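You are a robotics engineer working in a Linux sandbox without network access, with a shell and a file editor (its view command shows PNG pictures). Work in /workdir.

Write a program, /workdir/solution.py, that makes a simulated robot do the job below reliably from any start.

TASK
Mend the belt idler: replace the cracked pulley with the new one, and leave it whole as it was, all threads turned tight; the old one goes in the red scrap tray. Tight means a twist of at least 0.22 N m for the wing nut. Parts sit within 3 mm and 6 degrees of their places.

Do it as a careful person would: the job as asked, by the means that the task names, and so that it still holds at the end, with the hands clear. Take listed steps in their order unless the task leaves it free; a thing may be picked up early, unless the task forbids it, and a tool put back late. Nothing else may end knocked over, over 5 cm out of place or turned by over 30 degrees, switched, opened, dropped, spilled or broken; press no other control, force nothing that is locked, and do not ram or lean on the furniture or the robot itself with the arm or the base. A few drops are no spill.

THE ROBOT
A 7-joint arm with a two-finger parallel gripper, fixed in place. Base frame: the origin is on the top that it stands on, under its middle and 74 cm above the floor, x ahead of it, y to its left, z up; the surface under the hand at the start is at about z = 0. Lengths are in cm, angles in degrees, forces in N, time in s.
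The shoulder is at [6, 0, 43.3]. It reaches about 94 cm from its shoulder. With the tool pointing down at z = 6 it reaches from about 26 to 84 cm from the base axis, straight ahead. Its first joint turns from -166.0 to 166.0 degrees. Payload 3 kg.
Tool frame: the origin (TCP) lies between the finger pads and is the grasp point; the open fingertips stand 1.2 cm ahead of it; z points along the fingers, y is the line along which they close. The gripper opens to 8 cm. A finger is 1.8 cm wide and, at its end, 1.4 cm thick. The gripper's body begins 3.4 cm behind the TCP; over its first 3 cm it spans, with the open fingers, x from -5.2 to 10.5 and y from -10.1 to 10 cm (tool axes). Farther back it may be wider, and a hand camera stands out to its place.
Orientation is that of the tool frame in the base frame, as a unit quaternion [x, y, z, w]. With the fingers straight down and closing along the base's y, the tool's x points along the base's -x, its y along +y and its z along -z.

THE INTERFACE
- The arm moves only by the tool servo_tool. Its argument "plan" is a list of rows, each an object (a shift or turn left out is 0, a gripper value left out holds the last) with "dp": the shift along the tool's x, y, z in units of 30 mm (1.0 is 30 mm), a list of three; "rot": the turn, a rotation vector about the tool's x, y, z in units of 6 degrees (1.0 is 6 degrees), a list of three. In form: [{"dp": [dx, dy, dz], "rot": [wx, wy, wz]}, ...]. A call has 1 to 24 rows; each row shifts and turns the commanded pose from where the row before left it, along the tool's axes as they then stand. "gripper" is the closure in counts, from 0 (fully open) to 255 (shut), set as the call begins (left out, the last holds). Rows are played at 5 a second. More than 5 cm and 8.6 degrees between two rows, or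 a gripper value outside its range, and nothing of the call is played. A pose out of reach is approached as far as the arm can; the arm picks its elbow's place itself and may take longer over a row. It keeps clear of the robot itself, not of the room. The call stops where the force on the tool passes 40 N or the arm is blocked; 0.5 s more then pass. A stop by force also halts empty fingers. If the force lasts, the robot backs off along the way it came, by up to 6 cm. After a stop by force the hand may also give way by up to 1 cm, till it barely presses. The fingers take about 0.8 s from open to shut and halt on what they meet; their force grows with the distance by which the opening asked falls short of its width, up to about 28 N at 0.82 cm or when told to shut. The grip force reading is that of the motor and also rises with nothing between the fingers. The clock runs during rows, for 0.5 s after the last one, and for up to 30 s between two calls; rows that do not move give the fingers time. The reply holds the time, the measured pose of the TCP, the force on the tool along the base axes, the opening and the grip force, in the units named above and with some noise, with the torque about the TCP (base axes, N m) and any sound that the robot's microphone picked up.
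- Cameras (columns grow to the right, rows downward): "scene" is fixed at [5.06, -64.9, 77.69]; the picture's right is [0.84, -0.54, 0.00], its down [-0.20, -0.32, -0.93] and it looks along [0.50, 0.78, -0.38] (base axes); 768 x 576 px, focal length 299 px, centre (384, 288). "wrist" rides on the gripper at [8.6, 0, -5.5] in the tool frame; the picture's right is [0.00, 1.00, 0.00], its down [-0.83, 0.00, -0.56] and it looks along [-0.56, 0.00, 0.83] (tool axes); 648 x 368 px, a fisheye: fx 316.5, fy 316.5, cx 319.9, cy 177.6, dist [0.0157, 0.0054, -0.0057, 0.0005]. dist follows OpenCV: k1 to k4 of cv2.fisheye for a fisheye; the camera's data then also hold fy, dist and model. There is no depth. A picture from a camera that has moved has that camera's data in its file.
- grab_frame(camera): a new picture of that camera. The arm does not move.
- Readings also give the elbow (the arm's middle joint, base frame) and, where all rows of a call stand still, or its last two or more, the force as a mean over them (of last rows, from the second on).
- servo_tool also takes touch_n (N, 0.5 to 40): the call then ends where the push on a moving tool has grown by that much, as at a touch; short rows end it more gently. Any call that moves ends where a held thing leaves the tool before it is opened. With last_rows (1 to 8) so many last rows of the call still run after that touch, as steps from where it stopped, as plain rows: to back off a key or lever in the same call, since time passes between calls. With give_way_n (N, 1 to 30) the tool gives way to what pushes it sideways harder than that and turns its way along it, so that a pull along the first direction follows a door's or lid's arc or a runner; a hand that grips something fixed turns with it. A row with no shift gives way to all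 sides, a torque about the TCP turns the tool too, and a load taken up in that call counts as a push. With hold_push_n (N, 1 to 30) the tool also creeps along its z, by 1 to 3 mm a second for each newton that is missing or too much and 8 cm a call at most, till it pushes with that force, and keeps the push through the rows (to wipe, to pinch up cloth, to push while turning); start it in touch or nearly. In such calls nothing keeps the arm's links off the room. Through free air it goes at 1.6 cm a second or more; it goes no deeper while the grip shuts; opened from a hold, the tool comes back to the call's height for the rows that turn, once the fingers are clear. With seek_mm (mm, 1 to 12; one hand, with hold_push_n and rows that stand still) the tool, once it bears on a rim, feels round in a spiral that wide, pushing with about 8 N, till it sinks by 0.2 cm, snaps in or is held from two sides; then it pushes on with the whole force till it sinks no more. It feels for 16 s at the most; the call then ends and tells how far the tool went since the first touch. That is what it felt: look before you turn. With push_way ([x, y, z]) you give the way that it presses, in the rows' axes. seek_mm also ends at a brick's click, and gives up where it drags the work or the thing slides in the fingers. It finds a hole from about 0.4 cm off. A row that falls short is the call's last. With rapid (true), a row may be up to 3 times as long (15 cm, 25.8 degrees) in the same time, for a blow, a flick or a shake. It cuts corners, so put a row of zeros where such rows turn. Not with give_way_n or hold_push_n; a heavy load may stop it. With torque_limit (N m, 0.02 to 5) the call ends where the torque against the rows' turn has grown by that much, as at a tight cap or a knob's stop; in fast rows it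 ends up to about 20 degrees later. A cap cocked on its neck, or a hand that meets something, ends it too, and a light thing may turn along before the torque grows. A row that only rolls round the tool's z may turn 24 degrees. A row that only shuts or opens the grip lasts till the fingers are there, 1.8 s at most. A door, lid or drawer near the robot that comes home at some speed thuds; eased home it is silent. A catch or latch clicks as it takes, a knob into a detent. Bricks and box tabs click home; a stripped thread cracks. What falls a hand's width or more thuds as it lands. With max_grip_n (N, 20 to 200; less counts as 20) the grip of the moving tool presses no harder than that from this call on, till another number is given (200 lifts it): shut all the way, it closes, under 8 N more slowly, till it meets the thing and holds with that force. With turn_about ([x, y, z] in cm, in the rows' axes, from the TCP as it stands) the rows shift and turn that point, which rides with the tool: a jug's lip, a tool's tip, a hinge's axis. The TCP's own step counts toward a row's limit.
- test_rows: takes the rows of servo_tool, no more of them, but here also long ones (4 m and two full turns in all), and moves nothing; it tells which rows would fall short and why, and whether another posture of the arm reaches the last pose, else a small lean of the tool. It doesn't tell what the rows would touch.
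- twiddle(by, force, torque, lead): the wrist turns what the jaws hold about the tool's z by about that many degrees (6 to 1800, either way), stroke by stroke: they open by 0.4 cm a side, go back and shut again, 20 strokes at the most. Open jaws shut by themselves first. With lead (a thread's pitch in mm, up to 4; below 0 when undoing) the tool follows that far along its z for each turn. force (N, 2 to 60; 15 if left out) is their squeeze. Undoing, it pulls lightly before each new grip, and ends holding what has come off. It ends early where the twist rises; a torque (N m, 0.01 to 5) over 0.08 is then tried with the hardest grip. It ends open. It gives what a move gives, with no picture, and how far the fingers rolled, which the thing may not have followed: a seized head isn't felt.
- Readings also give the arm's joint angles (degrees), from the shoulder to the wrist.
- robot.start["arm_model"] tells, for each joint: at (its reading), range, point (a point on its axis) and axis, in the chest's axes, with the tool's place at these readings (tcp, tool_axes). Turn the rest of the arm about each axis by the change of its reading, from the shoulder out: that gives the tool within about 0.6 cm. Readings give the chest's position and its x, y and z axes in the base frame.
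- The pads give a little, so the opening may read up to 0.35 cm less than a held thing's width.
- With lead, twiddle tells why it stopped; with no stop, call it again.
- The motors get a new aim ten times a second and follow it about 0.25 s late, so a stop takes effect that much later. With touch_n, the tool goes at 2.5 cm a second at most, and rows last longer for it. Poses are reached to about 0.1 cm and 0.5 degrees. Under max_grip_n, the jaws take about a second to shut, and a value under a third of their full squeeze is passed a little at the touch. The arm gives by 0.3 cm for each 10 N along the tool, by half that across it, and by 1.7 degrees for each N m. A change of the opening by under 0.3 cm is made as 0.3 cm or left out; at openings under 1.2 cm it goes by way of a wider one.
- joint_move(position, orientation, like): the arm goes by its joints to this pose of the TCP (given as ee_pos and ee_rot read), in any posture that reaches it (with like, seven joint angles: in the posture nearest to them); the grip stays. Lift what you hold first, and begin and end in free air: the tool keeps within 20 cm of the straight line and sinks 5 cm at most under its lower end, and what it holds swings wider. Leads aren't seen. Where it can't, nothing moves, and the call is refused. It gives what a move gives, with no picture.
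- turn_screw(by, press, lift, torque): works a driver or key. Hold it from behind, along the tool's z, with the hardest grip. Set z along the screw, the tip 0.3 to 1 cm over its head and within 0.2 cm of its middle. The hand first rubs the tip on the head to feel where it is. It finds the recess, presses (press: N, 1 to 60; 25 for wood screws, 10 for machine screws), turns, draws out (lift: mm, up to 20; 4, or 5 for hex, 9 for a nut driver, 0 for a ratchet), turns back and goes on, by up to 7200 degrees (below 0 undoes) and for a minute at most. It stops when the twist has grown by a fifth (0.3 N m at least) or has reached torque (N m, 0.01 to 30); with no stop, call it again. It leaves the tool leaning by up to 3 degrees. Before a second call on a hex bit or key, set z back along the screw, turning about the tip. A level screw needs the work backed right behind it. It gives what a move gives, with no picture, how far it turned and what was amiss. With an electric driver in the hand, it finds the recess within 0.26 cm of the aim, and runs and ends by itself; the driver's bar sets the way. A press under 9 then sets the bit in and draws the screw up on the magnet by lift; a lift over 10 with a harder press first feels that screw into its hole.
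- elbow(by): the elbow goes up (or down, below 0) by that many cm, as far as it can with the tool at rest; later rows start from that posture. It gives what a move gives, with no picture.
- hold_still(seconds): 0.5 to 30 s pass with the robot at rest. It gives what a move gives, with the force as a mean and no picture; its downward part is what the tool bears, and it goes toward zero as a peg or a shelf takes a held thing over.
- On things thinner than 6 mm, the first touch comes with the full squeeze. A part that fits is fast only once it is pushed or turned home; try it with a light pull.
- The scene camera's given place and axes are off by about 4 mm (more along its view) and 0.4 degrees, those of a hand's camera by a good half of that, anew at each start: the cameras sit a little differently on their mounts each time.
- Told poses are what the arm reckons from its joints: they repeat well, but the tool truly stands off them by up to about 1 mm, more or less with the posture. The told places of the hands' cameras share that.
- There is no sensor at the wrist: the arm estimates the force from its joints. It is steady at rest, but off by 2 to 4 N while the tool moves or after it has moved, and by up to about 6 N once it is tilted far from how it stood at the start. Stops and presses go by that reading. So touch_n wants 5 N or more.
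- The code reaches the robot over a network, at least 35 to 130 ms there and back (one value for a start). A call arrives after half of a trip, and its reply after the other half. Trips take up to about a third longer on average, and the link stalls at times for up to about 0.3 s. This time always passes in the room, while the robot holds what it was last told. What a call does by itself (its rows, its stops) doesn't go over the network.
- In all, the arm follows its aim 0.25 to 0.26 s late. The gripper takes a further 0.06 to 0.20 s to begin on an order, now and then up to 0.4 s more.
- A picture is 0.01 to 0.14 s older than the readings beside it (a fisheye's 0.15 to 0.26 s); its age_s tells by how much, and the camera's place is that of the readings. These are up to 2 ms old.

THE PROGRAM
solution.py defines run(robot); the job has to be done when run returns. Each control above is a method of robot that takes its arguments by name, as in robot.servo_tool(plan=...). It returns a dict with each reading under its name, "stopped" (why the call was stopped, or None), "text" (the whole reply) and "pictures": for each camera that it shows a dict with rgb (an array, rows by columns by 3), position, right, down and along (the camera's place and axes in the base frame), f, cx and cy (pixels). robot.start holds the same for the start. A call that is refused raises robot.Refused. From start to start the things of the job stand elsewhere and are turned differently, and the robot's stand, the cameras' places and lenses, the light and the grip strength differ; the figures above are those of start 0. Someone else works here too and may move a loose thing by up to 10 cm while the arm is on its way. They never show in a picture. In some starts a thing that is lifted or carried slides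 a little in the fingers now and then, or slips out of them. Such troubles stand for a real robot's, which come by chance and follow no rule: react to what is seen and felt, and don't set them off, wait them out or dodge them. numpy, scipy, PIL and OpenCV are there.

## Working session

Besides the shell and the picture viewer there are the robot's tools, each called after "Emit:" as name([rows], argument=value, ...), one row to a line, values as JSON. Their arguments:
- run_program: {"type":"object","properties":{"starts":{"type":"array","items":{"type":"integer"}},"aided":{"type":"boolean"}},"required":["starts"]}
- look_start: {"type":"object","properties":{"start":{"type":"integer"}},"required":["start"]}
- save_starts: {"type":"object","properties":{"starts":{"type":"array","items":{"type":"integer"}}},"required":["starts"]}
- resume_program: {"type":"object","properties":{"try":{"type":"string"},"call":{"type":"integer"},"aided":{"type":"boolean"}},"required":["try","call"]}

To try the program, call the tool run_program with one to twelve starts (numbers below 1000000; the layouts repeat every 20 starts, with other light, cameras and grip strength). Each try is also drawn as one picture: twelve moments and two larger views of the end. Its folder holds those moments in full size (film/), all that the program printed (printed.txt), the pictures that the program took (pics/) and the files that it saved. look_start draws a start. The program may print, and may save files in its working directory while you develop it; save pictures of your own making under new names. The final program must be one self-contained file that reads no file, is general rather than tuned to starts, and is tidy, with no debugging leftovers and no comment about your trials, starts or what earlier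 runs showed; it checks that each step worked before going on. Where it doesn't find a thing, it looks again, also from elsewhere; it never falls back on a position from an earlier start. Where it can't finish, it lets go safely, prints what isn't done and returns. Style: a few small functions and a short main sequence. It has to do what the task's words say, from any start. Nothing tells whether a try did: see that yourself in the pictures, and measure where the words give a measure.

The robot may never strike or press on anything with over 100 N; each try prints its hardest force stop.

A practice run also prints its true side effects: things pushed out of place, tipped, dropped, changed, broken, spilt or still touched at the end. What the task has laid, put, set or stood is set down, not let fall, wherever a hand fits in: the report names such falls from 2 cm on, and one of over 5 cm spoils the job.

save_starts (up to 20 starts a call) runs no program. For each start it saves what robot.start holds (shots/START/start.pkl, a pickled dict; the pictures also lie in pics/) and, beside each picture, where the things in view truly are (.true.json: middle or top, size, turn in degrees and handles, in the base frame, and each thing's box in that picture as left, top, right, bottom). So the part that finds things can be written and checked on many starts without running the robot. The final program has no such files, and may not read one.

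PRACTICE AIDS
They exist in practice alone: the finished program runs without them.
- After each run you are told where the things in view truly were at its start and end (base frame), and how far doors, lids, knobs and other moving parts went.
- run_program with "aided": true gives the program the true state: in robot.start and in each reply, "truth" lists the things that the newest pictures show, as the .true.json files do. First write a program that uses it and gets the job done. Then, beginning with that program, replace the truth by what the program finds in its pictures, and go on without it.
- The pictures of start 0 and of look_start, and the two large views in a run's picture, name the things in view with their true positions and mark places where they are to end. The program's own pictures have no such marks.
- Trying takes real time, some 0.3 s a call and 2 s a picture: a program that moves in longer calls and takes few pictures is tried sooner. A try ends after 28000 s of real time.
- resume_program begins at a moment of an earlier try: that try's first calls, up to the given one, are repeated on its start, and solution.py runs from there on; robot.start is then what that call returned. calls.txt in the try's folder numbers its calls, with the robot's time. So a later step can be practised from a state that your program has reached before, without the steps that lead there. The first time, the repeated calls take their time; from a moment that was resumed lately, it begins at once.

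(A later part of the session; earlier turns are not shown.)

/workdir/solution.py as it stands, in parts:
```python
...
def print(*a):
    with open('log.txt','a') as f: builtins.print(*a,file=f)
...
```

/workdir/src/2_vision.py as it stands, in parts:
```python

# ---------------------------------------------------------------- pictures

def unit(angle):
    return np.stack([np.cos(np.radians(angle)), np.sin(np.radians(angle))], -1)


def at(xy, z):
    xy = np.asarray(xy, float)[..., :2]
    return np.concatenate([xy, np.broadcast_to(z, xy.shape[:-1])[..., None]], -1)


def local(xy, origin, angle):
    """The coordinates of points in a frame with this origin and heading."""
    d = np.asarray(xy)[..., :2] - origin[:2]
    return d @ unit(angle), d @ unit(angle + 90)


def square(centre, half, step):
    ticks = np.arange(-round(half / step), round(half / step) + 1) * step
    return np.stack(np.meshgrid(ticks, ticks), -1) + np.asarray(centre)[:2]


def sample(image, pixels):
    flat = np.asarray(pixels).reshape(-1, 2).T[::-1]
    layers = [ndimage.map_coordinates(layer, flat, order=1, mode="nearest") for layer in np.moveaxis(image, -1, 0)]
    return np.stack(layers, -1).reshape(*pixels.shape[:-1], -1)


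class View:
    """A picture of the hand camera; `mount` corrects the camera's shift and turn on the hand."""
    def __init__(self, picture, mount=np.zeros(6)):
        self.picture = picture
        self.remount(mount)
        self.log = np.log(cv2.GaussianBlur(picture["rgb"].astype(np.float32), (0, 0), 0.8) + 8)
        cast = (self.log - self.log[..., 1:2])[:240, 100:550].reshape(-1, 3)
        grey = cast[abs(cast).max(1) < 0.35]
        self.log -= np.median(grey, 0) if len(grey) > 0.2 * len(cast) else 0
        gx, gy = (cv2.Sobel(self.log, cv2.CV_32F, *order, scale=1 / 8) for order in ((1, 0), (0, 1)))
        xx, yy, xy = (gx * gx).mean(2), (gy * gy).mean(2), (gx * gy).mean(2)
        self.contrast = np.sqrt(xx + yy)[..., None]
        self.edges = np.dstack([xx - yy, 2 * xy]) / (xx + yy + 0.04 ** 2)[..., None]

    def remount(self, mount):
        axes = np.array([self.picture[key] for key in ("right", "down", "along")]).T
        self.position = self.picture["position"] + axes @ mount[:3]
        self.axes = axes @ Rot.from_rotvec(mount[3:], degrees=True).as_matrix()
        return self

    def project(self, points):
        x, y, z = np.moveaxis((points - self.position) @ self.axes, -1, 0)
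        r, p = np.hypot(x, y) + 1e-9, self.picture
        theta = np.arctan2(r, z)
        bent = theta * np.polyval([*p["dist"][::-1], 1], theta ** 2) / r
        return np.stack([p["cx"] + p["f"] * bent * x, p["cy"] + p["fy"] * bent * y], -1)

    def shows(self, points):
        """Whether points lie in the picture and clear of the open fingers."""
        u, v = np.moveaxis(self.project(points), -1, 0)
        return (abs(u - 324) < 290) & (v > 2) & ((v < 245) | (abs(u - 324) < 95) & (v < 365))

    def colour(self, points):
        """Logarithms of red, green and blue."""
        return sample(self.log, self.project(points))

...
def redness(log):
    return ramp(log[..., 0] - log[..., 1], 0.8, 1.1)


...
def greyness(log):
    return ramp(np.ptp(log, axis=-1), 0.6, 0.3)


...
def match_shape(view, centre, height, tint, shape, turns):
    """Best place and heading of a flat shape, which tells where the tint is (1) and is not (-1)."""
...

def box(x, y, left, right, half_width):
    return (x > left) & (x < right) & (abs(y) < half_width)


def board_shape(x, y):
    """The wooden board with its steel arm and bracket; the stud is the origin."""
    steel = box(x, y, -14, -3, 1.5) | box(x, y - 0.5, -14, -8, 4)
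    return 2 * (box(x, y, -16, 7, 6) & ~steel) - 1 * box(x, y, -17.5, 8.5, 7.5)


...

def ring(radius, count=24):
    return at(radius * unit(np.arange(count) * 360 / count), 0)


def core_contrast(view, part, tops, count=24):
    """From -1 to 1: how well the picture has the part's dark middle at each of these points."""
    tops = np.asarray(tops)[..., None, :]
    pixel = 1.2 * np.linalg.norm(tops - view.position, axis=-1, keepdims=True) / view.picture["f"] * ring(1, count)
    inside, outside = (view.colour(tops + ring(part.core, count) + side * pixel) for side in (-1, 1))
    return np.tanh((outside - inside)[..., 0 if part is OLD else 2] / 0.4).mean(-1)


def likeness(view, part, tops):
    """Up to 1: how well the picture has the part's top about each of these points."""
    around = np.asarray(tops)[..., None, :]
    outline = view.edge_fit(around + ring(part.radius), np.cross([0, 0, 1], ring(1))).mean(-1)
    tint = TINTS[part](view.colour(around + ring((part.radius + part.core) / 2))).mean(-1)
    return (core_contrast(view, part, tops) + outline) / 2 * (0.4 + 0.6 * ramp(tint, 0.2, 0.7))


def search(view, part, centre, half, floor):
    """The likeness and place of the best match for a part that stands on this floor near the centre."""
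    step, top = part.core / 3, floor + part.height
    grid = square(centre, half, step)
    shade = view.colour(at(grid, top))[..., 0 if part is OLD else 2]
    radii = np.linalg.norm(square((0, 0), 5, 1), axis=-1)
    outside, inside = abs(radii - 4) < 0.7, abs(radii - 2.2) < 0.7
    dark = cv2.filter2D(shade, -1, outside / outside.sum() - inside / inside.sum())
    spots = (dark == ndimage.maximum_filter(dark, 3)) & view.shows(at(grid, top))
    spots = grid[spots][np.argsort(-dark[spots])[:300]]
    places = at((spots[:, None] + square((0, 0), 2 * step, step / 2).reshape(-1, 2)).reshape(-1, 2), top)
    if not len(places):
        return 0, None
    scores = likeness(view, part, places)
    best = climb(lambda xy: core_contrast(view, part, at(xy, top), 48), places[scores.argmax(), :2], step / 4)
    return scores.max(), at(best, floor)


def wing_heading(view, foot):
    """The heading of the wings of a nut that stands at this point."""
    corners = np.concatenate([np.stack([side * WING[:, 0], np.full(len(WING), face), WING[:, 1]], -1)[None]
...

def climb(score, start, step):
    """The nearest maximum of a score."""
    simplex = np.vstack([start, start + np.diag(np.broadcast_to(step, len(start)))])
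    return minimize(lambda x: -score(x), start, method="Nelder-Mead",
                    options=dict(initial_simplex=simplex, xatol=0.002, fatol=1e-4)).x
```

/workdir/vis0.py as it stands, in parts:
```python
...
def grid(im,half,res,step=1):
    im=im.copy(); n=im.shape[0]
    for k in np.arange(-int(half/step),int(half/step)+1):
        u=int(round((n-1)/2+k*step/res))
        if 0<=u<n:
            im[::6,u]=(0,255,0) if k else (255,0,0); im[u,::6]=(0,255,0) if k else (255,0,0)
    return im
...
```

View /workdir/pics/a.png

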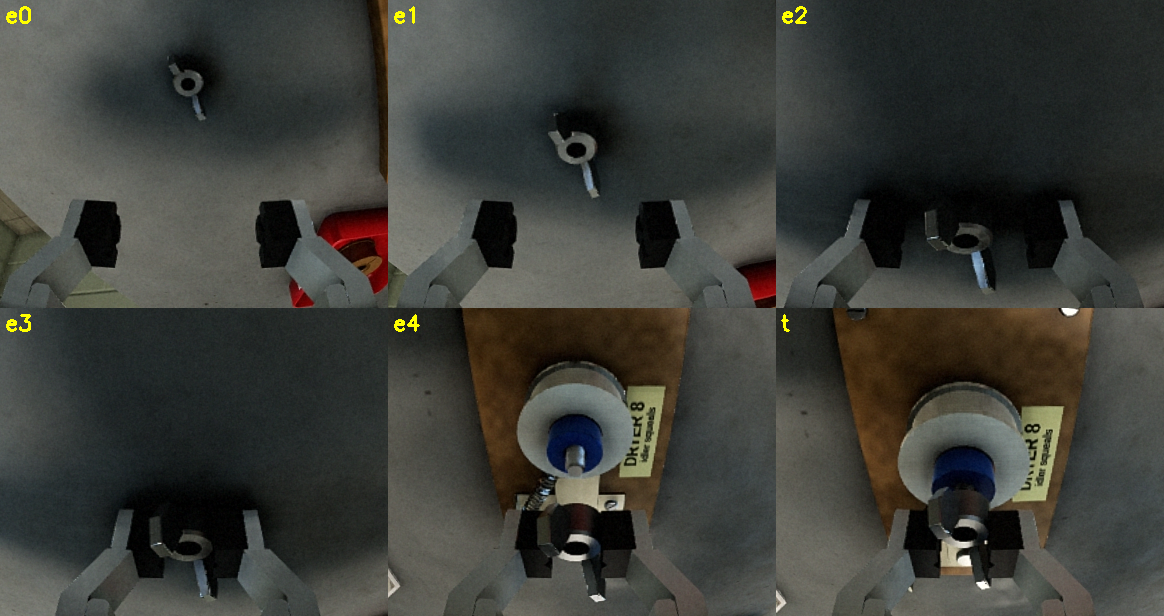

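```bash
cd /workdir && cat > src/1_head.py <<'E'
"""Mend the belt idler: swap the cracked pulley for the new one and do the wing nut up again.

Lengths are in cm and angles in degrees, in the base frame unless a name says otherwise.
A pose is (x, y, z, yaw, tilt). The yaw is the heading in which the hand's camera looks; the
jaws close across that heading. A positive tilt raises the camera, so that it looks down more.
"""
from dataclasses import dataclass

import cv2
import numpy as np
from scipy import ndimage
from scipy.optimize import least_squares, minimize
from scipy.spatial.transform import Rotation as Rot


@dataclass(frozen=True)
class Part:
    """A round part with a flat top and a bore."""
    name: str
    radius: float
    core: float  # radius of the dark middle of its top
    height: float
    hold: float  # height of the TCP above its foot in a grip
    seat: float  # height of its foot on the stud
    gap: float  # opening of the jaws that passes over it


NUT = Part("wing nut", 0.78, 0.43, 1.1, 1.4, 7.2, 5.8)
COLLAR = Part("collar", 1.2, 0.47, 1.2, 1.4, 6.0, 5.0)
OLD = Part("cracked pulley", 2.7, 0.8, 2.5, 2.0, 3.4, 8.0)
NEW = Part("new pulley", 2.7, 1.17, 2.5, 2.0, 3.4, 8.0)
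WING = np.array([(0.8, 1.15), (1.35, 2.28), (1.97, 2.28), (2.12, 1.55), (1.65, 0.6), (0.8, 0.45)])  # radius, height

STUD_TIP = 8.35
THREAD_START = 7.95  # height of the nut's foot where the thread takes it
PITCH = 0.125
TWIST = 0.55  # N m; well over the 0.22 asked for, since the reading is rough
BOARD_TOP, TRAY_FLOOR, TRAY_RIM = 1.5, 0.4, 3.5
AXIS = np.array([6.0, 0.0])  # of the arm's first joint
CAMERA = np.array([8.6, 0.0, -5.5])  # in the tool frame
CELL = 0.5  # of the map of the bench


class Trouble(Exception):
    """A step has not worked."""
E
python3 - <<'E'
s=open('/workdir/src/2_vision.py').read()
s=s.replace('''# ---------------------------------------------------------------- pictures

''','''# ---------------------------------------------------------------- geometry

''')
s=s.replace('''def sample(image''','''def ring(radius, count=24):
    return at(radius * unit(np.arange(count) * 360 / count), 0)


def box(x, y, left, right, half_width):
    return (x > left) & (x < right) & (abs(y) < half_width)


def apart(a, b):
    return np.linalg.norm(np.asarray(a)[..., :2] - np.asarray(b)[..., :2], axis=-1)


def azimuth(xy):
    return np.degrees(np.arctan2(xy[1] - AXIS[1], xy[0] - AXIS[0]))


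def nearest(angle, target, period=360):
    """The angle, changed by whole periods to lie nearest to the target."""
    return target + (angle - target + period / 2) % period - period / 2


def facing(yaw, tilt):
    return Rot.from_euler("ZY", [yaw, 180 + tilt], degrees=True)


def line(start, end, step, turn=7.5):
    """Poses from start to end, no farther apart than the step and the turn."""
    change = np.asarray(end) - start
    count = max(np.linalg.norm(change[:3]) / step, np.linalg.norm(change[3:]) / turn, 1)
    return np.linspace(start, end, int(np.ceil(count)) + 1)


def climb(score, start, step):
    """The nearest maximum of a score."""
    simplex = np.vstack([start, start + step * np.eye(len(start))])
    return minimize(lambda x: -score(x), start, method="Nelder-Mead",
                    options=dict(initial_simplex=simplex, xatol=0.002, fatol=1e-4)).x


# ---------------------------------------------------------------- pictures

def sample(image''',1)
i=s.rindex('def climb('); s=s[:i].rstrip()+'\n'
i=s.rindex('def ring('); j=s.index('def core_contrast'); s=s[:i]+s[j:]
i=s.rindex('def box('); j=s.index('def board_shape'); s=s[:i]+s[j:]
s=s.replace("        self.contrast = np.sqrt(xx + yy)[..., None]\n","")
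s=s.replace("def search(view, part, centre, half, floor):","def search(view, part, centre, half, floor, allowed=lambda xy: True):")
s=s.replace("& view.shows(at(grid, top))\n","& view.shows(at(grid, top)) & allowed(grid)\n")
open('/workdir/src/2_vision.py','w').write(s)
E
cat > src/3_bench.py <<'E'


# ---------------------------------------------------------------- the bench

def disc(radius):
    return (apart(square((0, 0), radius, CELL), (0, 0)) <= radius).astype(np.uint8)


def bare_table(view, grid, near):
    """Which cells show the plain grey top that reaches unbroken to the cells marked as near."""
    points = at(grid, 0)
    smooth = cv2.GaussianBlur(view.log, (0, 0), 1.0)
    slopes = np.dstack([cv2.Sobel(smooth, cv2.CV_32F, *order, scale=1 / 8) for order in ((1, 0), (0, 1))])
    busy = cv2.dilate(np.sqrt(2 * (slopes ** 2).mean(2)), np.ones((3, 3)))[..., None]
    plain = view.shows(points) & (sample(busy, view.project(points))[..., 0] < 0.03)
    patches, count = ndimage.label(ndimage.binary_opening(plain & (greyness(view.colour(points)) > 0.5), disc(1)))
    sizes = np.bincount(patches[near], minlength=count + 1) * (np.arange(count + 1) > 0)
    return (sizes > 0.25 * sizes.max())[patches]


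def hand_points(gap, held=None):
    """Points on the underside of the hand and of what it holds, in the tool frame."""
    fingers = [(x, side * (gap / 2 + out), z) for x in (-0.9, 0.9) for side in (-1, 1)
               for out, z in ((0, 1.2), (1.4, 1.2), (2.4, -0.8), (3.6, -2.2))]
    body = [(x, y, -3.4) for x in np.linspace(-5.2, 10.5, 12) for y in np.linspace(-10.1, 10.1, 15)
            if x < 3.5 or abs(y) < 4.5]
    load = [ring(radius, 12) + (0, 0, held.hold) for radius in (0.9, 2.7)] if held else []
    return np.vstack([fingers, body, *load])


class Bench:
    """What stands where on the table, and how low the hand may come over it."""

    def __init__(self, views, stud, heading):
        self.stud, self.heading = stud, heading
        self.places = {part: at(stud, part.seat) for part in (NUT, COLLAR, OLD)}
        self.tray = None
        self.grid = square(stud, 75, CELL)
        x, y = local(self.grid, stud, heading)
        bare = np.any([bare_table(view, self.grid, box(x, y, -24, 15, 14)) for view in views], axis=0)
        self.unseen = ~np.any([view.shows(at(self.grid, 0)) for view in views], axis=0)
        self.clutter = ndimage.binary_opening(~bare, disc(1.5)) & ~box(x, y, -18.5, 9.5, 8)
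        stand = box(self.grid[..., 0], self.grid[..., 1] - 4.5, -19, 15, 17.5)
        steel = box(x, y - 1, -14.5, -3, 4)
        self.fixtures = np.max([BOARD_TOP * box(x, y, -16, 7, 6), 4.5 * steel, 10 * stand,
                                STUD_TIP * (np.hypot(x, y) < 0.8)], axis=0)

    def note(self, part, foot):
        self.places[part] = foot
        self.clutter &= apart(self.grid, foot) > part.radius + 1.8

    def note_tray(self, centre, heading):
        self.tray = (centre, heading)
        self.clutter &= ~box(*local(self.grid, *self.tray), -11.5, 11.5, 10)

    def in_tray(self, xy, inset=0):
        return box(*local(xy, *self.tray), inset - 7.2, 7.2 - inset, 5.7 - inset)

    def on_stud(self, foot):
        return apart(foot, self.stud) < 0.3

    def floor(self, xy):
        """The height on which a loose part stands at this place."""
        if box(*local(xy, self.stud, self.heading), -16, 7, 6):
            return BOARD_TOP
        return TRAY_FLOOR if self.tray and self.in_tray(xy) else 0

    def heights(self, without=None):
        """The map of heights. Unknown things are taken to rise from their edges like the leaflet."""
        rising = 2.75 * (CELL * ndimage.distance_transform_edt(self.clutter) - 1)
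        layers = [self.fixtures, self.clutter * np.clip(rising * ~self.unseen, TRAY_RIM, 27)]
        if self.tray:
            layers.append(TRAY_RIM * (self.in_tray(self.grid, -0.9) & ~self.in_tray(self.grid)))
        for part, foot in self.places.items():
            radius, height = WING.max(0) if part is NUT else (part.radius, part.height)
            layers.append((foot[2] + height) * (apart(self.grid, foot) < radius + 0.3) * (part is not without))
        return np.max(layers, axis=0).astype(np.float32)

    def read(self, chart, xy):
        cells = np.rint((xy[..., :2] - self.grid[0, 0]) / CELL).astype(int).clip(0, len(chart) - 1)
        return chart[cells[..., 1], cells[..., 0]]

    def lowest(self, poses, points, margin, without):
        """For each pose the least height of the TCP at which the points keep the margin from everything."""
        chart = cv2.dilate(self.heights(without), disc(margin))
        turned = np.array([facing(*pose[3:]).apply(points) for pose in poses])
        return (self.read(chart, turned[..., :2] + poses[:, None, :2]) - turned[..., 2]).max(1)

    def crowding(self, poses, gap, part):
        """For each pose a measure of how close the hand comes to anything but the part."""
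        return sum(weight * np.maximum(self.lowest(poses, hand_points(gap), margin, part) - poses[:, 2], 0)
                   for margin, weight in ((0.5, 20), (1, 6), (2, 2), (3, 0.5)))

    def open_ground(self):
        """A test for places where a loose part may lie within reach."""
        chart = (self.heights() < 12) & (abs(apart(self.grid, AXIS) - 50) < 36)
        return lambda xy: self.read(chart, xy)

    def parking_spots(self, part):
        """Roomy spots on the table, near the stud."""
        heights = self.heights(part)
        room, from_tall = (CELL * ndimage.distance_transform_edt(heights <= limit) for limit in (0, 11))
        reachable = abs(apart(self.grid, AXIS) - 52) < 18
        distance = np.maximum(apart(self.grid, self.stud), 13)
        cost = distance + 6 * np.maximum(6 - room, 0) + 2 * np.maximum(17 - from_tall, 0) + 100 * ~reachable
        return at(self.grid.reshape(-1, 2)[np.argsort(cost, axis=None)[:20:5]], 0)

    def tray_spots(self):
        """Spots in the tray that leave a pulley clear of its walls."""
        spots = square(self.tray[0], 4, 1).reshape(-1, 2)
        return at(spots[self.in_tray(spots, OLD.radius + 0.9)], TRAY_FLOOR)
E
cat > src/4_arm.py <<'E'


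# ---------------------------------------------------------------- the arm

class Arm:
    """Moves the hand through poses and keeps book of where the robot has been told to hold it."""

    def __init__(self, robot):
        self.robot, self.reply = robot, robot.start
        self.mount = np.zeros(6)
        self.held = None
        self.take_bearings()

    @property
    def position(self):
        return np.array(self.reply["ee_pos"], float)

    def take_bearings(self):
        self.told, self.told_turn = self.position, Rot.from_quat(self.reply["ee_rot"])
        x, y, _ = self.told_turn.as_matrix().T
        yaw = nearest(np.degrees(np.arctan2(-y[0], y[1])), azimuth(self.told) + 45)
        self.pose = np.array([*self.told, yaw, 5 * round(np.degrees(np.arcsin(x[2])) / 5)])

    def rows(self, poses):
        """The rows that lead through the poses, rounded as the robot plays them, and where they end."""
        position, turn, rows = self.told, self.told_turn, []
        for pose in poses:
            shift = turn.inv().apply(pose[:3] - position).round(2)
            twist = (turn.inv() * facing(*pose[3:])).as_rotvec(degrees=True).round(1)
            position, turn = position + turn.apply(shift), turn * Rot.from_rotvec(twist, degrees=True)
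            rows.append({"dp": (shift / 3).tolist(), "rot": (twist / 6).tolist()})
        return rows, position, turn

    def play(self, rows, **options):
        """Plays rows; returns why they stopped, where the options ask for a stop."""
        self.reply = self.robot.servo_tool(plan=rows, **options)
        stopped = self.reply["stopped"]
        astray = np.linalg.norm(self.position - self.told) > 0.8
        if stopped or astray or "seek_mm" in options:
            self.take_bearings()
        if self.held and (self.reply["opening"] < 0.3 or "left the tool" in (stopped or "")):
            raise Trouble(f"the {self.held.name} slipped")
        if (stopped or astray) and not {"touch_n", "torque_limit", "seek_mm"} & set(options):
            raise Trouble(f"the hand did not get there ({stopped or 'out of reach'})")
        return stopped

    def follow(self, poses, **options):
        for first in range(0, len(poses), 24):
            rows, self.told, self.told_turn = self.rows(poses[first:first + 24])
            self.pose = poses[first + len(rows) - 1].copy()
            stopped = self.play(rows, **options)
            if stopped:
                return stopped
        return None

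    def move(self, xy=None, z=None, yaw=None, tilt=None, step=3, **options):
        x, y = (None, None) if xy is None else xy[:2]
        goal = [now if new is None else new for now, new in zip(self.pose, (x, y, z, yaw, tilt))]
        return self.follow(line(self.pose, goal, step)[1:], **options)

    def centre(self, xy, z):
        """Brings the hand exactly over a point, in spite of the friction in its joints."""
        self.move(xy, z, step=1)
        for _ in range(4):
            if apart(self.position, xy) < 0.035:
                break
            self.move(self.pose[:2] + 0.6 * (xy[:2] - self.position[:2]))

    def lower(self, z, step=0.15):
        """Feels its way down; tells whether it touched something."""
        return self.move(z=z, step=step, touch_n=7) is not None

    def roll(self, yaw, rise=0, turn=20, **options):
        """Turns the upright hand about its own axis."""
        count = max(int(np.ceil(abs(yaw - self.pose[3]) / turn)), 1)
        steps = np.linspace((0, 0), (-rise, self.pose[3] - yaw), count + 1)
        sinks, twists = np.diff(steps[:, 0].round(2)), np.diff(steps[:, 1].round(1))
        self.told = self.told + self.told_turn.apply([0, 0, sinks.sum()])
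        self.told_turn = self.told_turn * Rot.from_rotvec([0, 0, twists.sum()], degrees=True)
        self.pose[2:4] = self.pose[2] + rise, yaw
        return self.play([{"dp": [0, 0, sink / 3], "rot": [0, 0, twist / 6]}
                          for sink, twist in zip(sinks.tolist(), twists.tolist())], **options)

    def wait(self, **options):
        return self.play([{"dp": [0, 0, 0]}] * 3, **options)

    def open(self, gap=8.0):
        self.held = None
        if abs(self.reply["opening"] - gap) > 0.2:
            self.wait(gripper=round(255 * (1 - gap / 8)))

    def grip(self, part):
        self.wait(gripper=255)
        if abs(self.reply["opening"] - 2 * part.radius) > 0.45:
            self.open(part.gap)
            raise Trouble(f"the jaws did not shut on the {part.name}")
        self.held = part

    def can_reach(self, *poses):
        path = [line(start, end, 20, 60)[1:] for start, end in zip((self.pose, *poses), poses)]
        return "would fall short" not in self.robot.test_rows(plan=self.rows(np.vstack(path))[0])

    def straighten(self):
        """Raises an elbow that has swung out to the side."""
        for _ in range(4):
            if abs(self.reply["joint angles"][2]) < 10:
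                break
            self.reply = self.robot.elbow(by=20)
            self.take_bearings()

    def look(self):
        self.reply = self.robot.hold_still(seconds=0.5)
        if not self.held:
            self.told = self.told + 0.25 * (self.position - self.told)
        return View(self.robot.grab_frame(camera="wrist")["pictures"]["wrist"], self.mount)
E
cat > src/5_job.py <<'E'


# ---------------------------------------------------------------- finding things

HOVER = 12.5  # height of the TCP for a close look
SURE = 0.5  # likeness from which a part counts as seen


def look_down(arm, xy, yaw=None, height=52):
    """A picture from high above a point, or as near to that as the arm comes."""
    bearing = azimuth(xy)
    yaw = bearing + 90 if yaw is None else yaw
    camera = at(AXIS + np.clip(apart(xy, AXIS), 36, 56) * unit(bearing), height)
    tcp = camera - facing(yaw, 25).apply(CAMERA)
    arm.move(z=max(arm.pose[2], 31))
    arm.move(tcp, tcp[2], yaw, 25, step=4)
    return arm.look()


def sweep(arm, bearing, height=52):
    """Pictures from above of the table round the robot, beginning at this bearing."""
    for turn in (0, -30, -60, 30, 60):
        yield look_down(arm, AXIS + 47 * unit(bearing + turn), bearing + turn, height)
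        yield look_down(arm, AXIS + 47 * unit(bearing + turn), None, height)


def find_board(arm):
    """The rough place of the stud and the heading of the board."""
    for view in sweep(arm, azimuth(arm.position)):
        score, stud, _ = match_shape(view, view.position, BOARD_TOP, brownness, board_shape, range(0, 360, 5))
        if score > 0.4:
            view = look_down(arm, stud, azimuth(stud))
            score, stud, heading = match_shape(view, stud, BOARD_TOP, brownness, board_shape, range(0, 360, 5))
            if score > 0.52:
                return stud, heading
    raise Trouble("the idler is not to be seen")


def measure_stud(arm, stud):
    """Sights the nut from all round; that gives the stud's exact place and the camera's true mount."""
    sightings, bearing, top = [], azimuth(stud), NUT.seat + NUT.height
    fit = np.r_[stud, arm.mount]

    def misfit(x):
        errors = [(view.remount(x[2:]).project(at(x[:2], top)) - pixel) / 0.5 for view, pixel in sightings]
        return np.concatenate([*errors, x[2:] / 0.25])

    arm.move(stud, 31, bearing + 180, 0, step=4)
    for z, turn in ((17, 180), (13, 180), (13, 90), (13, 0), (13, -90), (9, None)):
        if turn is None and len(sightings) < 3:
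            break
        across = None if turn is not None else wing_heading(sightings[-1][0], at(fit[:2], NUT.seat)) + 90
        arm.move(yaw=bearing + turn if across is None else nearest(across, bearing - 15, 180))
        arm.move(fit[:2], z)
        view = arm.look()
        score, foot = search(view, NUT, fit[:2], 2 if not sightings else 1, NUT.seat)
        if score > 0.45:
            sightings.append((view, view.project(at(foot, top))))
            fit = least_squares(misfit, fit, loss="soft_l1", f_scale=2).x
            arm.mount = fit[2:]
    if len(sightings) < 4 or np.median(abs(misfit(fit)[:-6])) > 3:
        raise Trouble("the wing nut is not to be seen on the stud")
    return fit[:2]


def survey(arm):
    """Maps the bench round the idler."""
    arm.open()
    stud, heading = find_board(arm)
    side = nearest(heading - 90, azimuth(stud) + 45)
    side = np.clip(side, azimuth(stud) - 35, azimuth(stud) + 125)
    views = [look_down(arm, stud, side + turn) for turn in (-67.5, -22.5, 22.5, 67.5)]
    stud = measure_stud(arm, stud)
    bench = Bench([view.remount(arm.mount) for view in views], stud, heading)
    score, centre, turn = max((spot_tray(view) for view in views), key=lambda found: found[0])
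    if score > 0.6:
        bench.note_tray(centre, turn)
    score, foot = max((search(view, NEW, stud, 55, 0, bench.open_ground()) for view in views),
                      key=lambda found: found[0])
    if score > 0.6:
        bench.note(NEW, foot)
    return bench


def spot_tray(view):
    return match_shape(view, view.position, 3, redness, tray_shape, range(0, 180, 5))


def find_tray(arm, bench):
    def views():
        if bench.tray:
            yield look_down(arm, bench.tray[0], height=42)
        yield from sweep(arm, azimuth(bench.stud))

    for view in views():
        score, centre, heading = spot_tray(view)
        if 0.3 < score < 0.7:
            score, centre, heading = spot_tray(look_down(arm, centre, azimuth(centre) + (apart(centre, AXIS) < 40) * 180))
        if score > 0.55:
            return bench.note_tray(centre, heading)
    raise Trouble("the scrap tray is not to be seen")


def spot_on_stud(view, bench, part):
    """Where the part's foot is, if the picture shows it on the stud."""
    heights = np.arange(part.seat - 0.2, STUD_TIP, 0.04)
    feet = np.concatenate([at(square(bench.stud, 0.1, 0.05).reshape(-1, 2), z) for z in heights])
    scores = likeness(view, part, feet + (0, 0, part.height))
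    return at(bench.stud, max(feet[scores.argmax(), 2], part.seat)) if scores.max() > 0.35 else None


def spot_loose(view, bench, part, centre, half):
    """Where the part's foot is, if the picture shows it standing near the centre."""
    found = [search(view, part, centre, half, floor, bench.open_ground()) for floor in (0, BOARD_TOP)]
    score, foot = max(found, key=lambda match: match[0])
    if score > SURE and foot[2] != bench.floor(foot):
        score, foot = search(view, part, foot, 2.5, bench.floor(foot))
    return foot if score > SURE else None


def guesses(arm, bench, part):
    """Places worth a close look for a part, the likeliest first."""
    last = bench.places.pop(part, None)
    if last is not None:
        yield last
        if 0.3 < apart(last, bench.stud) < 6:
            yield bench.stud
    middle = bench.stud if last is None else last
    near = (look_down(arm, middle, azimuth(middle) + turn, 40) for turn in (90, 150, 30))
    for views in (near, sweep(arm, azimuth(middle), 40)):
        for view in views:
            score, foot = search(view, part, view.position, 45, 0, bench.open_ground())
            if score > SURE:
                yield foot


def find(arm, bench, part):
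    """Finds a part and leaves the hand above it; returns where its foot is and the picture."""
    for guess in guesses(arm, bench, part):
        if bench.on_stud(guess):
            travel(arm, bench, stud_pose(bench), HOVER + 0.5)
        else:
            travel(arm, bench, best_pose(arm, bench, part, [guess], part.gap, look=True), HOVER)
        arm.open()
        view = arm.look()
        foot = spot_on_stud(view, bench, part) if bench.on_stud(guess) else None
        foot = spot_loose(view, bench, part, guess, 14) if foot is None else foot
        if foot is not None:
            bench.note(part, foot)
            return foot, view
    raise Trouble(f"the {part.name} is not to be seen")


# ---------------------------------------------------------------- moving parts

def stud_pose(bench, tilt=0):
    """The pose at the stud in which the jaws close across the board."""
    return np.array([*bench.stud, HOVER, nearest(bench.heading, azimuth(bench.stud) + 45, 180), tilt])


def best_pose(arm, bench, part, feet, gap, yaws=range(0, 360, 15), tilts=(0, 15, -15), look=False):
    """The pose in reach that leaves the hand most room while it has the part at one of these places."""
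    poses = np.array([(*foot[:2], foot[2] + part.hold, nearest(yaw, azimuth(foot) + 45), tilt)
                      for foot in feet for yaw in yaws for tilt in tilts], float)
    turned = poses[:, 3] - azimuth(poses.T)
    lean = -poses[:, 4] * np.cos(np.radians(turned))
    poses = poses[(abs(turned - 45) < 155) & (apart(poses, AXIS) < 77 + 0.26 * lean + 20 * look)]
    if look:
        reach = np.clip(apart(poses, AXIS), 26, 76)
        poses[:, :2] = AXIS + reach[:, None] * unit(azimuth(poses.T))
    if len(poses):
        costs = (bench.crowding(poses, gap, part) + 0.2 * abs(poses[:, 4] - tilts[0])
                 + abs(poses[:, 3] - arm.pose[3]) / 180 + 0.1 * apart(poses, np.mean(feet, axis=0)))
        for pose in poses[np.argsort(costs)[:60]]:
            above = np.r_[pose[:2], HOVER, pose[3:]]
            if arm.can_reach(above, above if look else pose):
                return pose
    raise Trouble(f"the place of the {part.name} is out of reach")


def travel(arm, bench, goal, height=0):
    """Takes the hand over the goal, as low as is safe but no lower than the height."""
    path = line(arm.pose, np.r_[goal[:2], arm.pose[2], goal[3:]], 2)
    needed = bench.lowest(path, hand_points(8, arm.held), 1.5, arm.held)
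    needed = np.maximum(np.maximum(needed, TRAY_RIM + (arm.held or NUT).hold) + 1.2, height)
    ramps = 1.5 * apart(path[:, None], path)
    path[:, 2] = np.maximum((needed - ramps).max(1), arm.pose[2] - ramps[0])
    if path[0, 2] > arm.pose[2] + 0.1:
        arm.move(z=path[0, 2], step=1 if arm.held else 2.5)
    arm.follow(path[1:])
    if arm.pose[2] > needed[-1] + 0.1:
        arm.move(z=needed[-1])


def take_off(arm, bench, part, foot, view):
    """Lifts a part off the stud."""
    if part is NUT:
        unscrew(arm, bench, foot, wing_heading(view, foot))
    else:
        reach_for(arm, part, foot)
    arm.move(z=STUD_TIP + 0.6 + part.hold, step=0.3)


def pick_up(arm, bench, part, foot, view):
    """Grips a loose part; the nut is taken by its hub, with the wings aslant between the jaws."""
    yaws = range(0, 360, 15)
    if part is NUT:
        yaws = wing_heading(view, foot) + np.array([-20, 160, 20, 200])
    travel(arm, bench, best_pose(arm, bench, part, [foot], part.gap, yaws), foot[2] + part.height + 4.7)
    score, seen = search(arm.look(), part, foot, 1.5, foot[2])
    if score < 0.45:
        raise Trouble(f"the {part.name} has moved")
    reach_for(arm, part, seen)


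def reach_for(arm, part, foot):
    arm.open(part.gap)
    arm.centre(foot, foot[2] + max(part.height, 2.3) + 1.8)
    for _ in range(2):
        if not arm.lower(foot[2] + part.hold, 0.25):
            arm.centre(foot, foot[2] + part.hold)
            return arm.grip(part)
    raise Trouble(f"something is in the way of the {part.name}")


def set_down(arm, bench, spots, tilts=(0,), right_place=lambda spot: True):
    """Stands the part that the hand holds on the best of these spots."""
    part, gap = arm.held, 2 * arm.held.radius + 1.3
    pose = best_pose(arm, bench, part, spots, gap, tilts=arm.pose[4] + np.array(tilts))
    travel(arm, bench, pose)
    if not right_place(pose):
        raise Trouble(f"the place for the {part.name} has changed")
    for _ in range(3):
        arm.lower(pose[2] - 0.6, 0.2)
        if arm.position[2] < pose[2] + 1.1:
            arm.open(gap)
            return bench.note(part, at(pose, spots[0][2]))
    bench.clutter |= apart(bench.grid, pose) < 3
    raise Trouble(f"something is in the way of the {part.name}")


def put_on_stud(arm, bench, yaw=None):
    """Slides the part that the hand holds down the stud, as far as it goes without turning."""
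    part, pose = arm.held, stud_pose(bench, arm.pose[4])
    pose[3] = pose[3] if yaw is None else yaw
    travel(arm, bench, pose)
    arm.straighten()
    arm.move(yaw=pose[3])
    arm.centre(bench.stud, STUD_TIP + 1.2 + part.hold)
    slide = in_hand(arm, part)
    rest = (THREAD_START if part is NUT else part.seat) + part.hold
    for _ in range(3):
        arm.lower(rest - 0.7)
        if part is not NUT and arm.position[2] < rest + 0.25:
            return
        found = "it sank" in (arm.wait(hold_push_n=10, seek_mm=5, push_way=down(arm)) or "")
        if found and arm.position[2] < rest + 0.9:
            return
        if not found:
            break
    raise Trouble(f"the {part.name} does not go on the stud")


def down(arm):
    return arm.told_turn.inv().apply([0, 0, -1]).round(3).tolist()


def in_hand(arm, part):
    score, foot = search(arm.look(), part, arm.position, 1.5, arm.position[2] - part.hold)
    return (score, *local(foot, arm.position, arm.pose[3])) if foot is not None else None


# ---------------------------------------------------------------- the thread

def regrip(arm, bench, yaw, foot_z):
    """Lets go of the nut on the stud and takes it again after half a turn of the hand."""
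    arm.open(NUT.gap)
    arm.roll(yaw)
    arm.move(bench.stud, foot_z + NUT.hold)
    arm.grip(NUT)


def unscrew(arm, bench, foot, wings):
    """Turns the nut off its thread in half turns, and ends holding it."""
    end = azimuth(bench.stud) + 135
    arm.move(yaw=nearest(wings + 25, end - 150, 180))
    reach_for(arm, NUT, foot)
    height = foot[2]
    for stroke in range(20):
        if stroke:
            regrip(arm, bench, end - 180, min(height, THREAD_START))
        rise = PITCH * (end - arm.pose[3]) / 360
        arm.roll(end, rise, 20 if stroke else 10)
        height += rise
        if height > THREAD_START + 0.75 * PITCH:
            return


def screw_on(arm, bench):
    """Turns the nut that the hand holds on the stud until it is tight."""
    end, height = arm.pose[3] - 180, THREAD_START
    for stroke in range(24):
        if stroke:
            regrip(arm, bench, end + 180, max(height, NUT.seat))
        near_seat = height < NUT.seat + 1.5 * PITCH
        while arm.pose[3] > end + 1:
            sink = PITCH * (arm.pose[3] - end) / 360 * (height > NUT.seat)
            stopped = arm.roll(end, -sink, 10 if near_seat else 20, torque_limit=0.45)
            if (stopped or near_seat) and draw_tight(arm):
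                return
        height -= PITCH / 2
    raise Trouble("the wing nut does not come tight")


def draw_tight(arm):
    """Turns the nut on in small steps as long as it resists; tells whether it is tight."""
    twists = []
    while len(twists) < 12 and min(twists[-2:], default=1) > 0.15:
        arm.roll(arm.pose[3] - 2.5)
        twists.append(arm.reply["torque"][2])
        if len(twists) > 1 and min(twists[-2:]) > TWIST:
            return True
    return False


# ---------------------------------------------------------------- the job

def recover(arm, bench):
    """Frees the hand after trouble: a part that it still holds is set down."""
    part = arm.held
    if part and arm.reply["opening"] < 0.3:
        bench.note(part, at(arm.position, bench.floor(arm.position)))
    elif part:
        set_down(arm, bench, bench.parking_spots(part))
    arm.held = None


def bring(arm, bench, part, arrived, deliver):
    """Moves a part until a look shows that it has arrived."""
    trouble = None
    for _ in range(8):
        try:
            recover(arm, bench)
            foot, view = find(arm, bench, part)
            if arrived(foot):
                return
            (take_off if bench.on_stud(foot) else pick_up)(arm, bench, part, foot, view)
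            deliver()
        except Trouble as error:
            trouble = error
    raise trouble or Trouble(f"the {part.name} does not stay where it is put")


def take_aside(arm, bench, part):
    bring(arm, bench, part, lambda foot: apart(foot, bench.stud) > 9,
          lambda: set_down(arm, bench, bench.parking_spots(part)))


def scrap(arm, bench):
    def over_tray(pose):
        view, points = arm.look(), at(pose, TRAY_FLOOR) + ring(3)
        return redness(view.colour(points[local(points, pose, pose[3])[0] < 0])).mean() > 0.6

    find_tray(arm, bench)
    bring(arm, bench, OLD, bench.in_tray, lambda: set_down(arm, bench, bench.tray_spots(), (0, 15, -15), over_tray))


def fit(arm, bench, part):
    def deliver():
        put_on_stud(arm, bench)
        arm.open(part.gap)
        bench.note(part, at(bench.stud, part.seat))

    bring(arm, bench, part, lambda foot: bench.on_stud(foot) and foot[2] < part.seat + 0.4, deliver)


def fasten(arm, bench):
    tight = []

    def deliver():
        put_on_stud(arm, bench, azimuth(bench.stud) + 135)
        bench.note(NUT, at(bench.stud, NUT.seat))
        screw_on(arm, bench)
        tight.append(True)
        arm.open(NUT.gap)

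    bring(arm, bench, NUT, lambda foot: tight and bench.on_stud(foot) and foot[2] < NUT.seat + 0.25, deliver)


STEPS = [("take off the wing nut", take_aside, NUT),
         ("take off the collar", take_aside, COLLAR),
         ("put the cracked pulley in the scrap tray", scrap),
         ("fit the new pulley", fit, NEW),
         ("fit the collar", fit, COLLAR),
         ("fit and tighten the wing nut", fasten)]


def run(robot):
    arm, steps = Arm(robot), list(STEPS)
    try:
        bench = survey(arm)
        while steps:
            _, step, *parts = steps[0]
            step(arm, bench, *parts)
            steps.pop(0)
    except (Trouble, robot.Refused) as trouble:
        print(f"Stopped: {trouble}. Not done: {'; '.join(name for name, *_ in steps)}.")
    arm.open()
    arm.move(z=max(arm.pose[2], 25))
E
cat > dev.py <<'E'


# ---- development only
import time as _time, traceback as _tb, pickle as _pk
_depth=[0]; _R=[None]; _n=[0]; _calls=[0]
def _log(*a):
    with open('log.txt','a') as f: print(' '*_depth[0]+' '.join(str(x) for x in a),file=f)
def _s(x):
    if isinstance(x,Part): return x.name
    if isinstance(x,np.ndarray): return str(x.round(2).tolist()) if x.size<8 else 'arr'
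    if isinstance(x,(float,np.floating)): return '%.2f'%x
    if isinstance(x,(tuple,list)): return '('+','.join(filter(None,(_s(y) for y in x[:6])))+')'
    if isinstance(x,(int,str,bool,np.bool_,type(None))): return str(x)
    if isinstance(x,View): return 'v%d'%x.picture['n']
    return ''
def _wrap(name,enter=True,owner=None):
    f=getattr(owner,name) if owner else globals()[name]
    def g(*a,**k):
        head=name+_s(a)
        if enter: _log('>',head,'#%d'%_calls[0]); _depth[0]+=1
        try: r=f(*a,**k)
        except Exception as e:
            _log('!!',name,type(e).__name__,e); raise
        finally:
            if enter: _depth[0]-=1
        if not enter or r is not None: _log('=',head if not enter else name,'->',_s(r))
        return r
    if owner: setattr(owner,name,g)
    else: globals()[name]=g
for _x in 'survey measure_stud find_tray find take_off pick_up set_down put_on_stud unscrew screw_on draw_tight'.split(): _wrap(_x)
for _x in 'search match_shape spot_on_stud wing_heading best_pose in_hand'.split(): _wrap(_x,False)
class _Proxy:
    def __init__(s,r): s.r=r; s.start=r.start; s.Refused=r.Refused
    def __getattr__(s,name):
        def f(**k):
            _calls[0]+=1; r=getattr(s.r,name)(**k)
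            if name=='grab_frame':
                _n[0]+=1
                for p in r['pictures'].values(): p['n']=_n[0]; _pk.dump(dict(pic=p,truth=r.get('truth'),mount=_A[0].mount),open('v%d.pkl'%_n[0],'wb'))
            elif name!='test_rows' and (r['stopped'] or 'heard' in r['text'] or 'out of reach' in r['text'] or k.get('gripper')==255 or name=='elbow' or (name=='servo_tool' and len(k['plan'])==1 and abs(k['plan'][0].get('rot',[0,0,0])[2]-2.5/6)<.01)):
                _log('.',name[:5],{a:b for a,b in k.items() if a not in('plan','push_way')},'t',r['time_s'],r['ee_pos'],'F',r['contact_force'],'T',r['torque'][2],'op',r['opening'],[l[:60] for l in r['text'].split('\n') if l.startswith(('heard','stopped','out of','the tool went'))])
            return r
        return f
_A=[None]; _init=Arm.__init__
def _i(s,r): _A[0]=s; _init(s,r)
Arm.__init__=_i
_run=run
def run(robot):
    _run(_Proxy(robot)); _log('END',_A[0].reply['time_s'],_A[0].mount.round(2))
E
cat > mk.sh <<'E'
#!/bin/bash
cd /workdir; cat src/*.py > solution.py; [ "$1" = dev ] && cat dev.py >> solution.py; [ -n "$2" ] && cat $2 >> solution.py; python3 -c "import ast;ast.parse(open('solution.py').read())"; wc -l solution.py
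E
bash mk.sh dev; python3 -c "import solution"
```

```text
935 solution.py
```

Emit:
run_program(starts=[1])

```text
start 1: the program ran to its end; ended at 592 s after 396 calls; force stops 0; side effects: none; picture: runs/019_start1/film.png
truly, at the start (base frame, cm): new pulley middle [6.2, 35.8, 1.3], turned -36.0 degrees; spacer collar middle [21.6, 51.3, 6.6], turned 45.0 degrees; wing nut middle [21.6, 51.3, 8.4], turned 45.0 degrees; cracked pulley middle [21.6, 51.3, 4.7], turned 45.0 degrees; red scrap tray top [43.2, 56.2, 0.4], turned 85.0 degrees; scrap tray middle [43.2, 56.2, 1.8], turned 85.0 degrees; leaflet middle [1.8, 69.8, 13.3], turned 54.0 degrees
truly, at the end (base frame, cm): new pulley middle [21.6, 51.2, 4.7], turned -82.0 degrees; spacer collar middle [21.6, 51.3, 6.6], turned 44.0 degrees; wing nut middle [21.6, 51.3, 8.4], turned 49.0 degrees; cracked pulley middle [43.2, 56.3, 1.7], turned 30.0 degrees; red scrap tray top [43.2, 56.2, 0.4], turned 85.0 degrees; leaflet middle [1.8, 69.8, 13.3], turned 54.0 degrees; scrap tray middle [43.2, 56.2, 1.8], turned 85.0 degrees; ribbon reel middle [30.4, 14.8, 0.9], turned 36.0 degrees
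```

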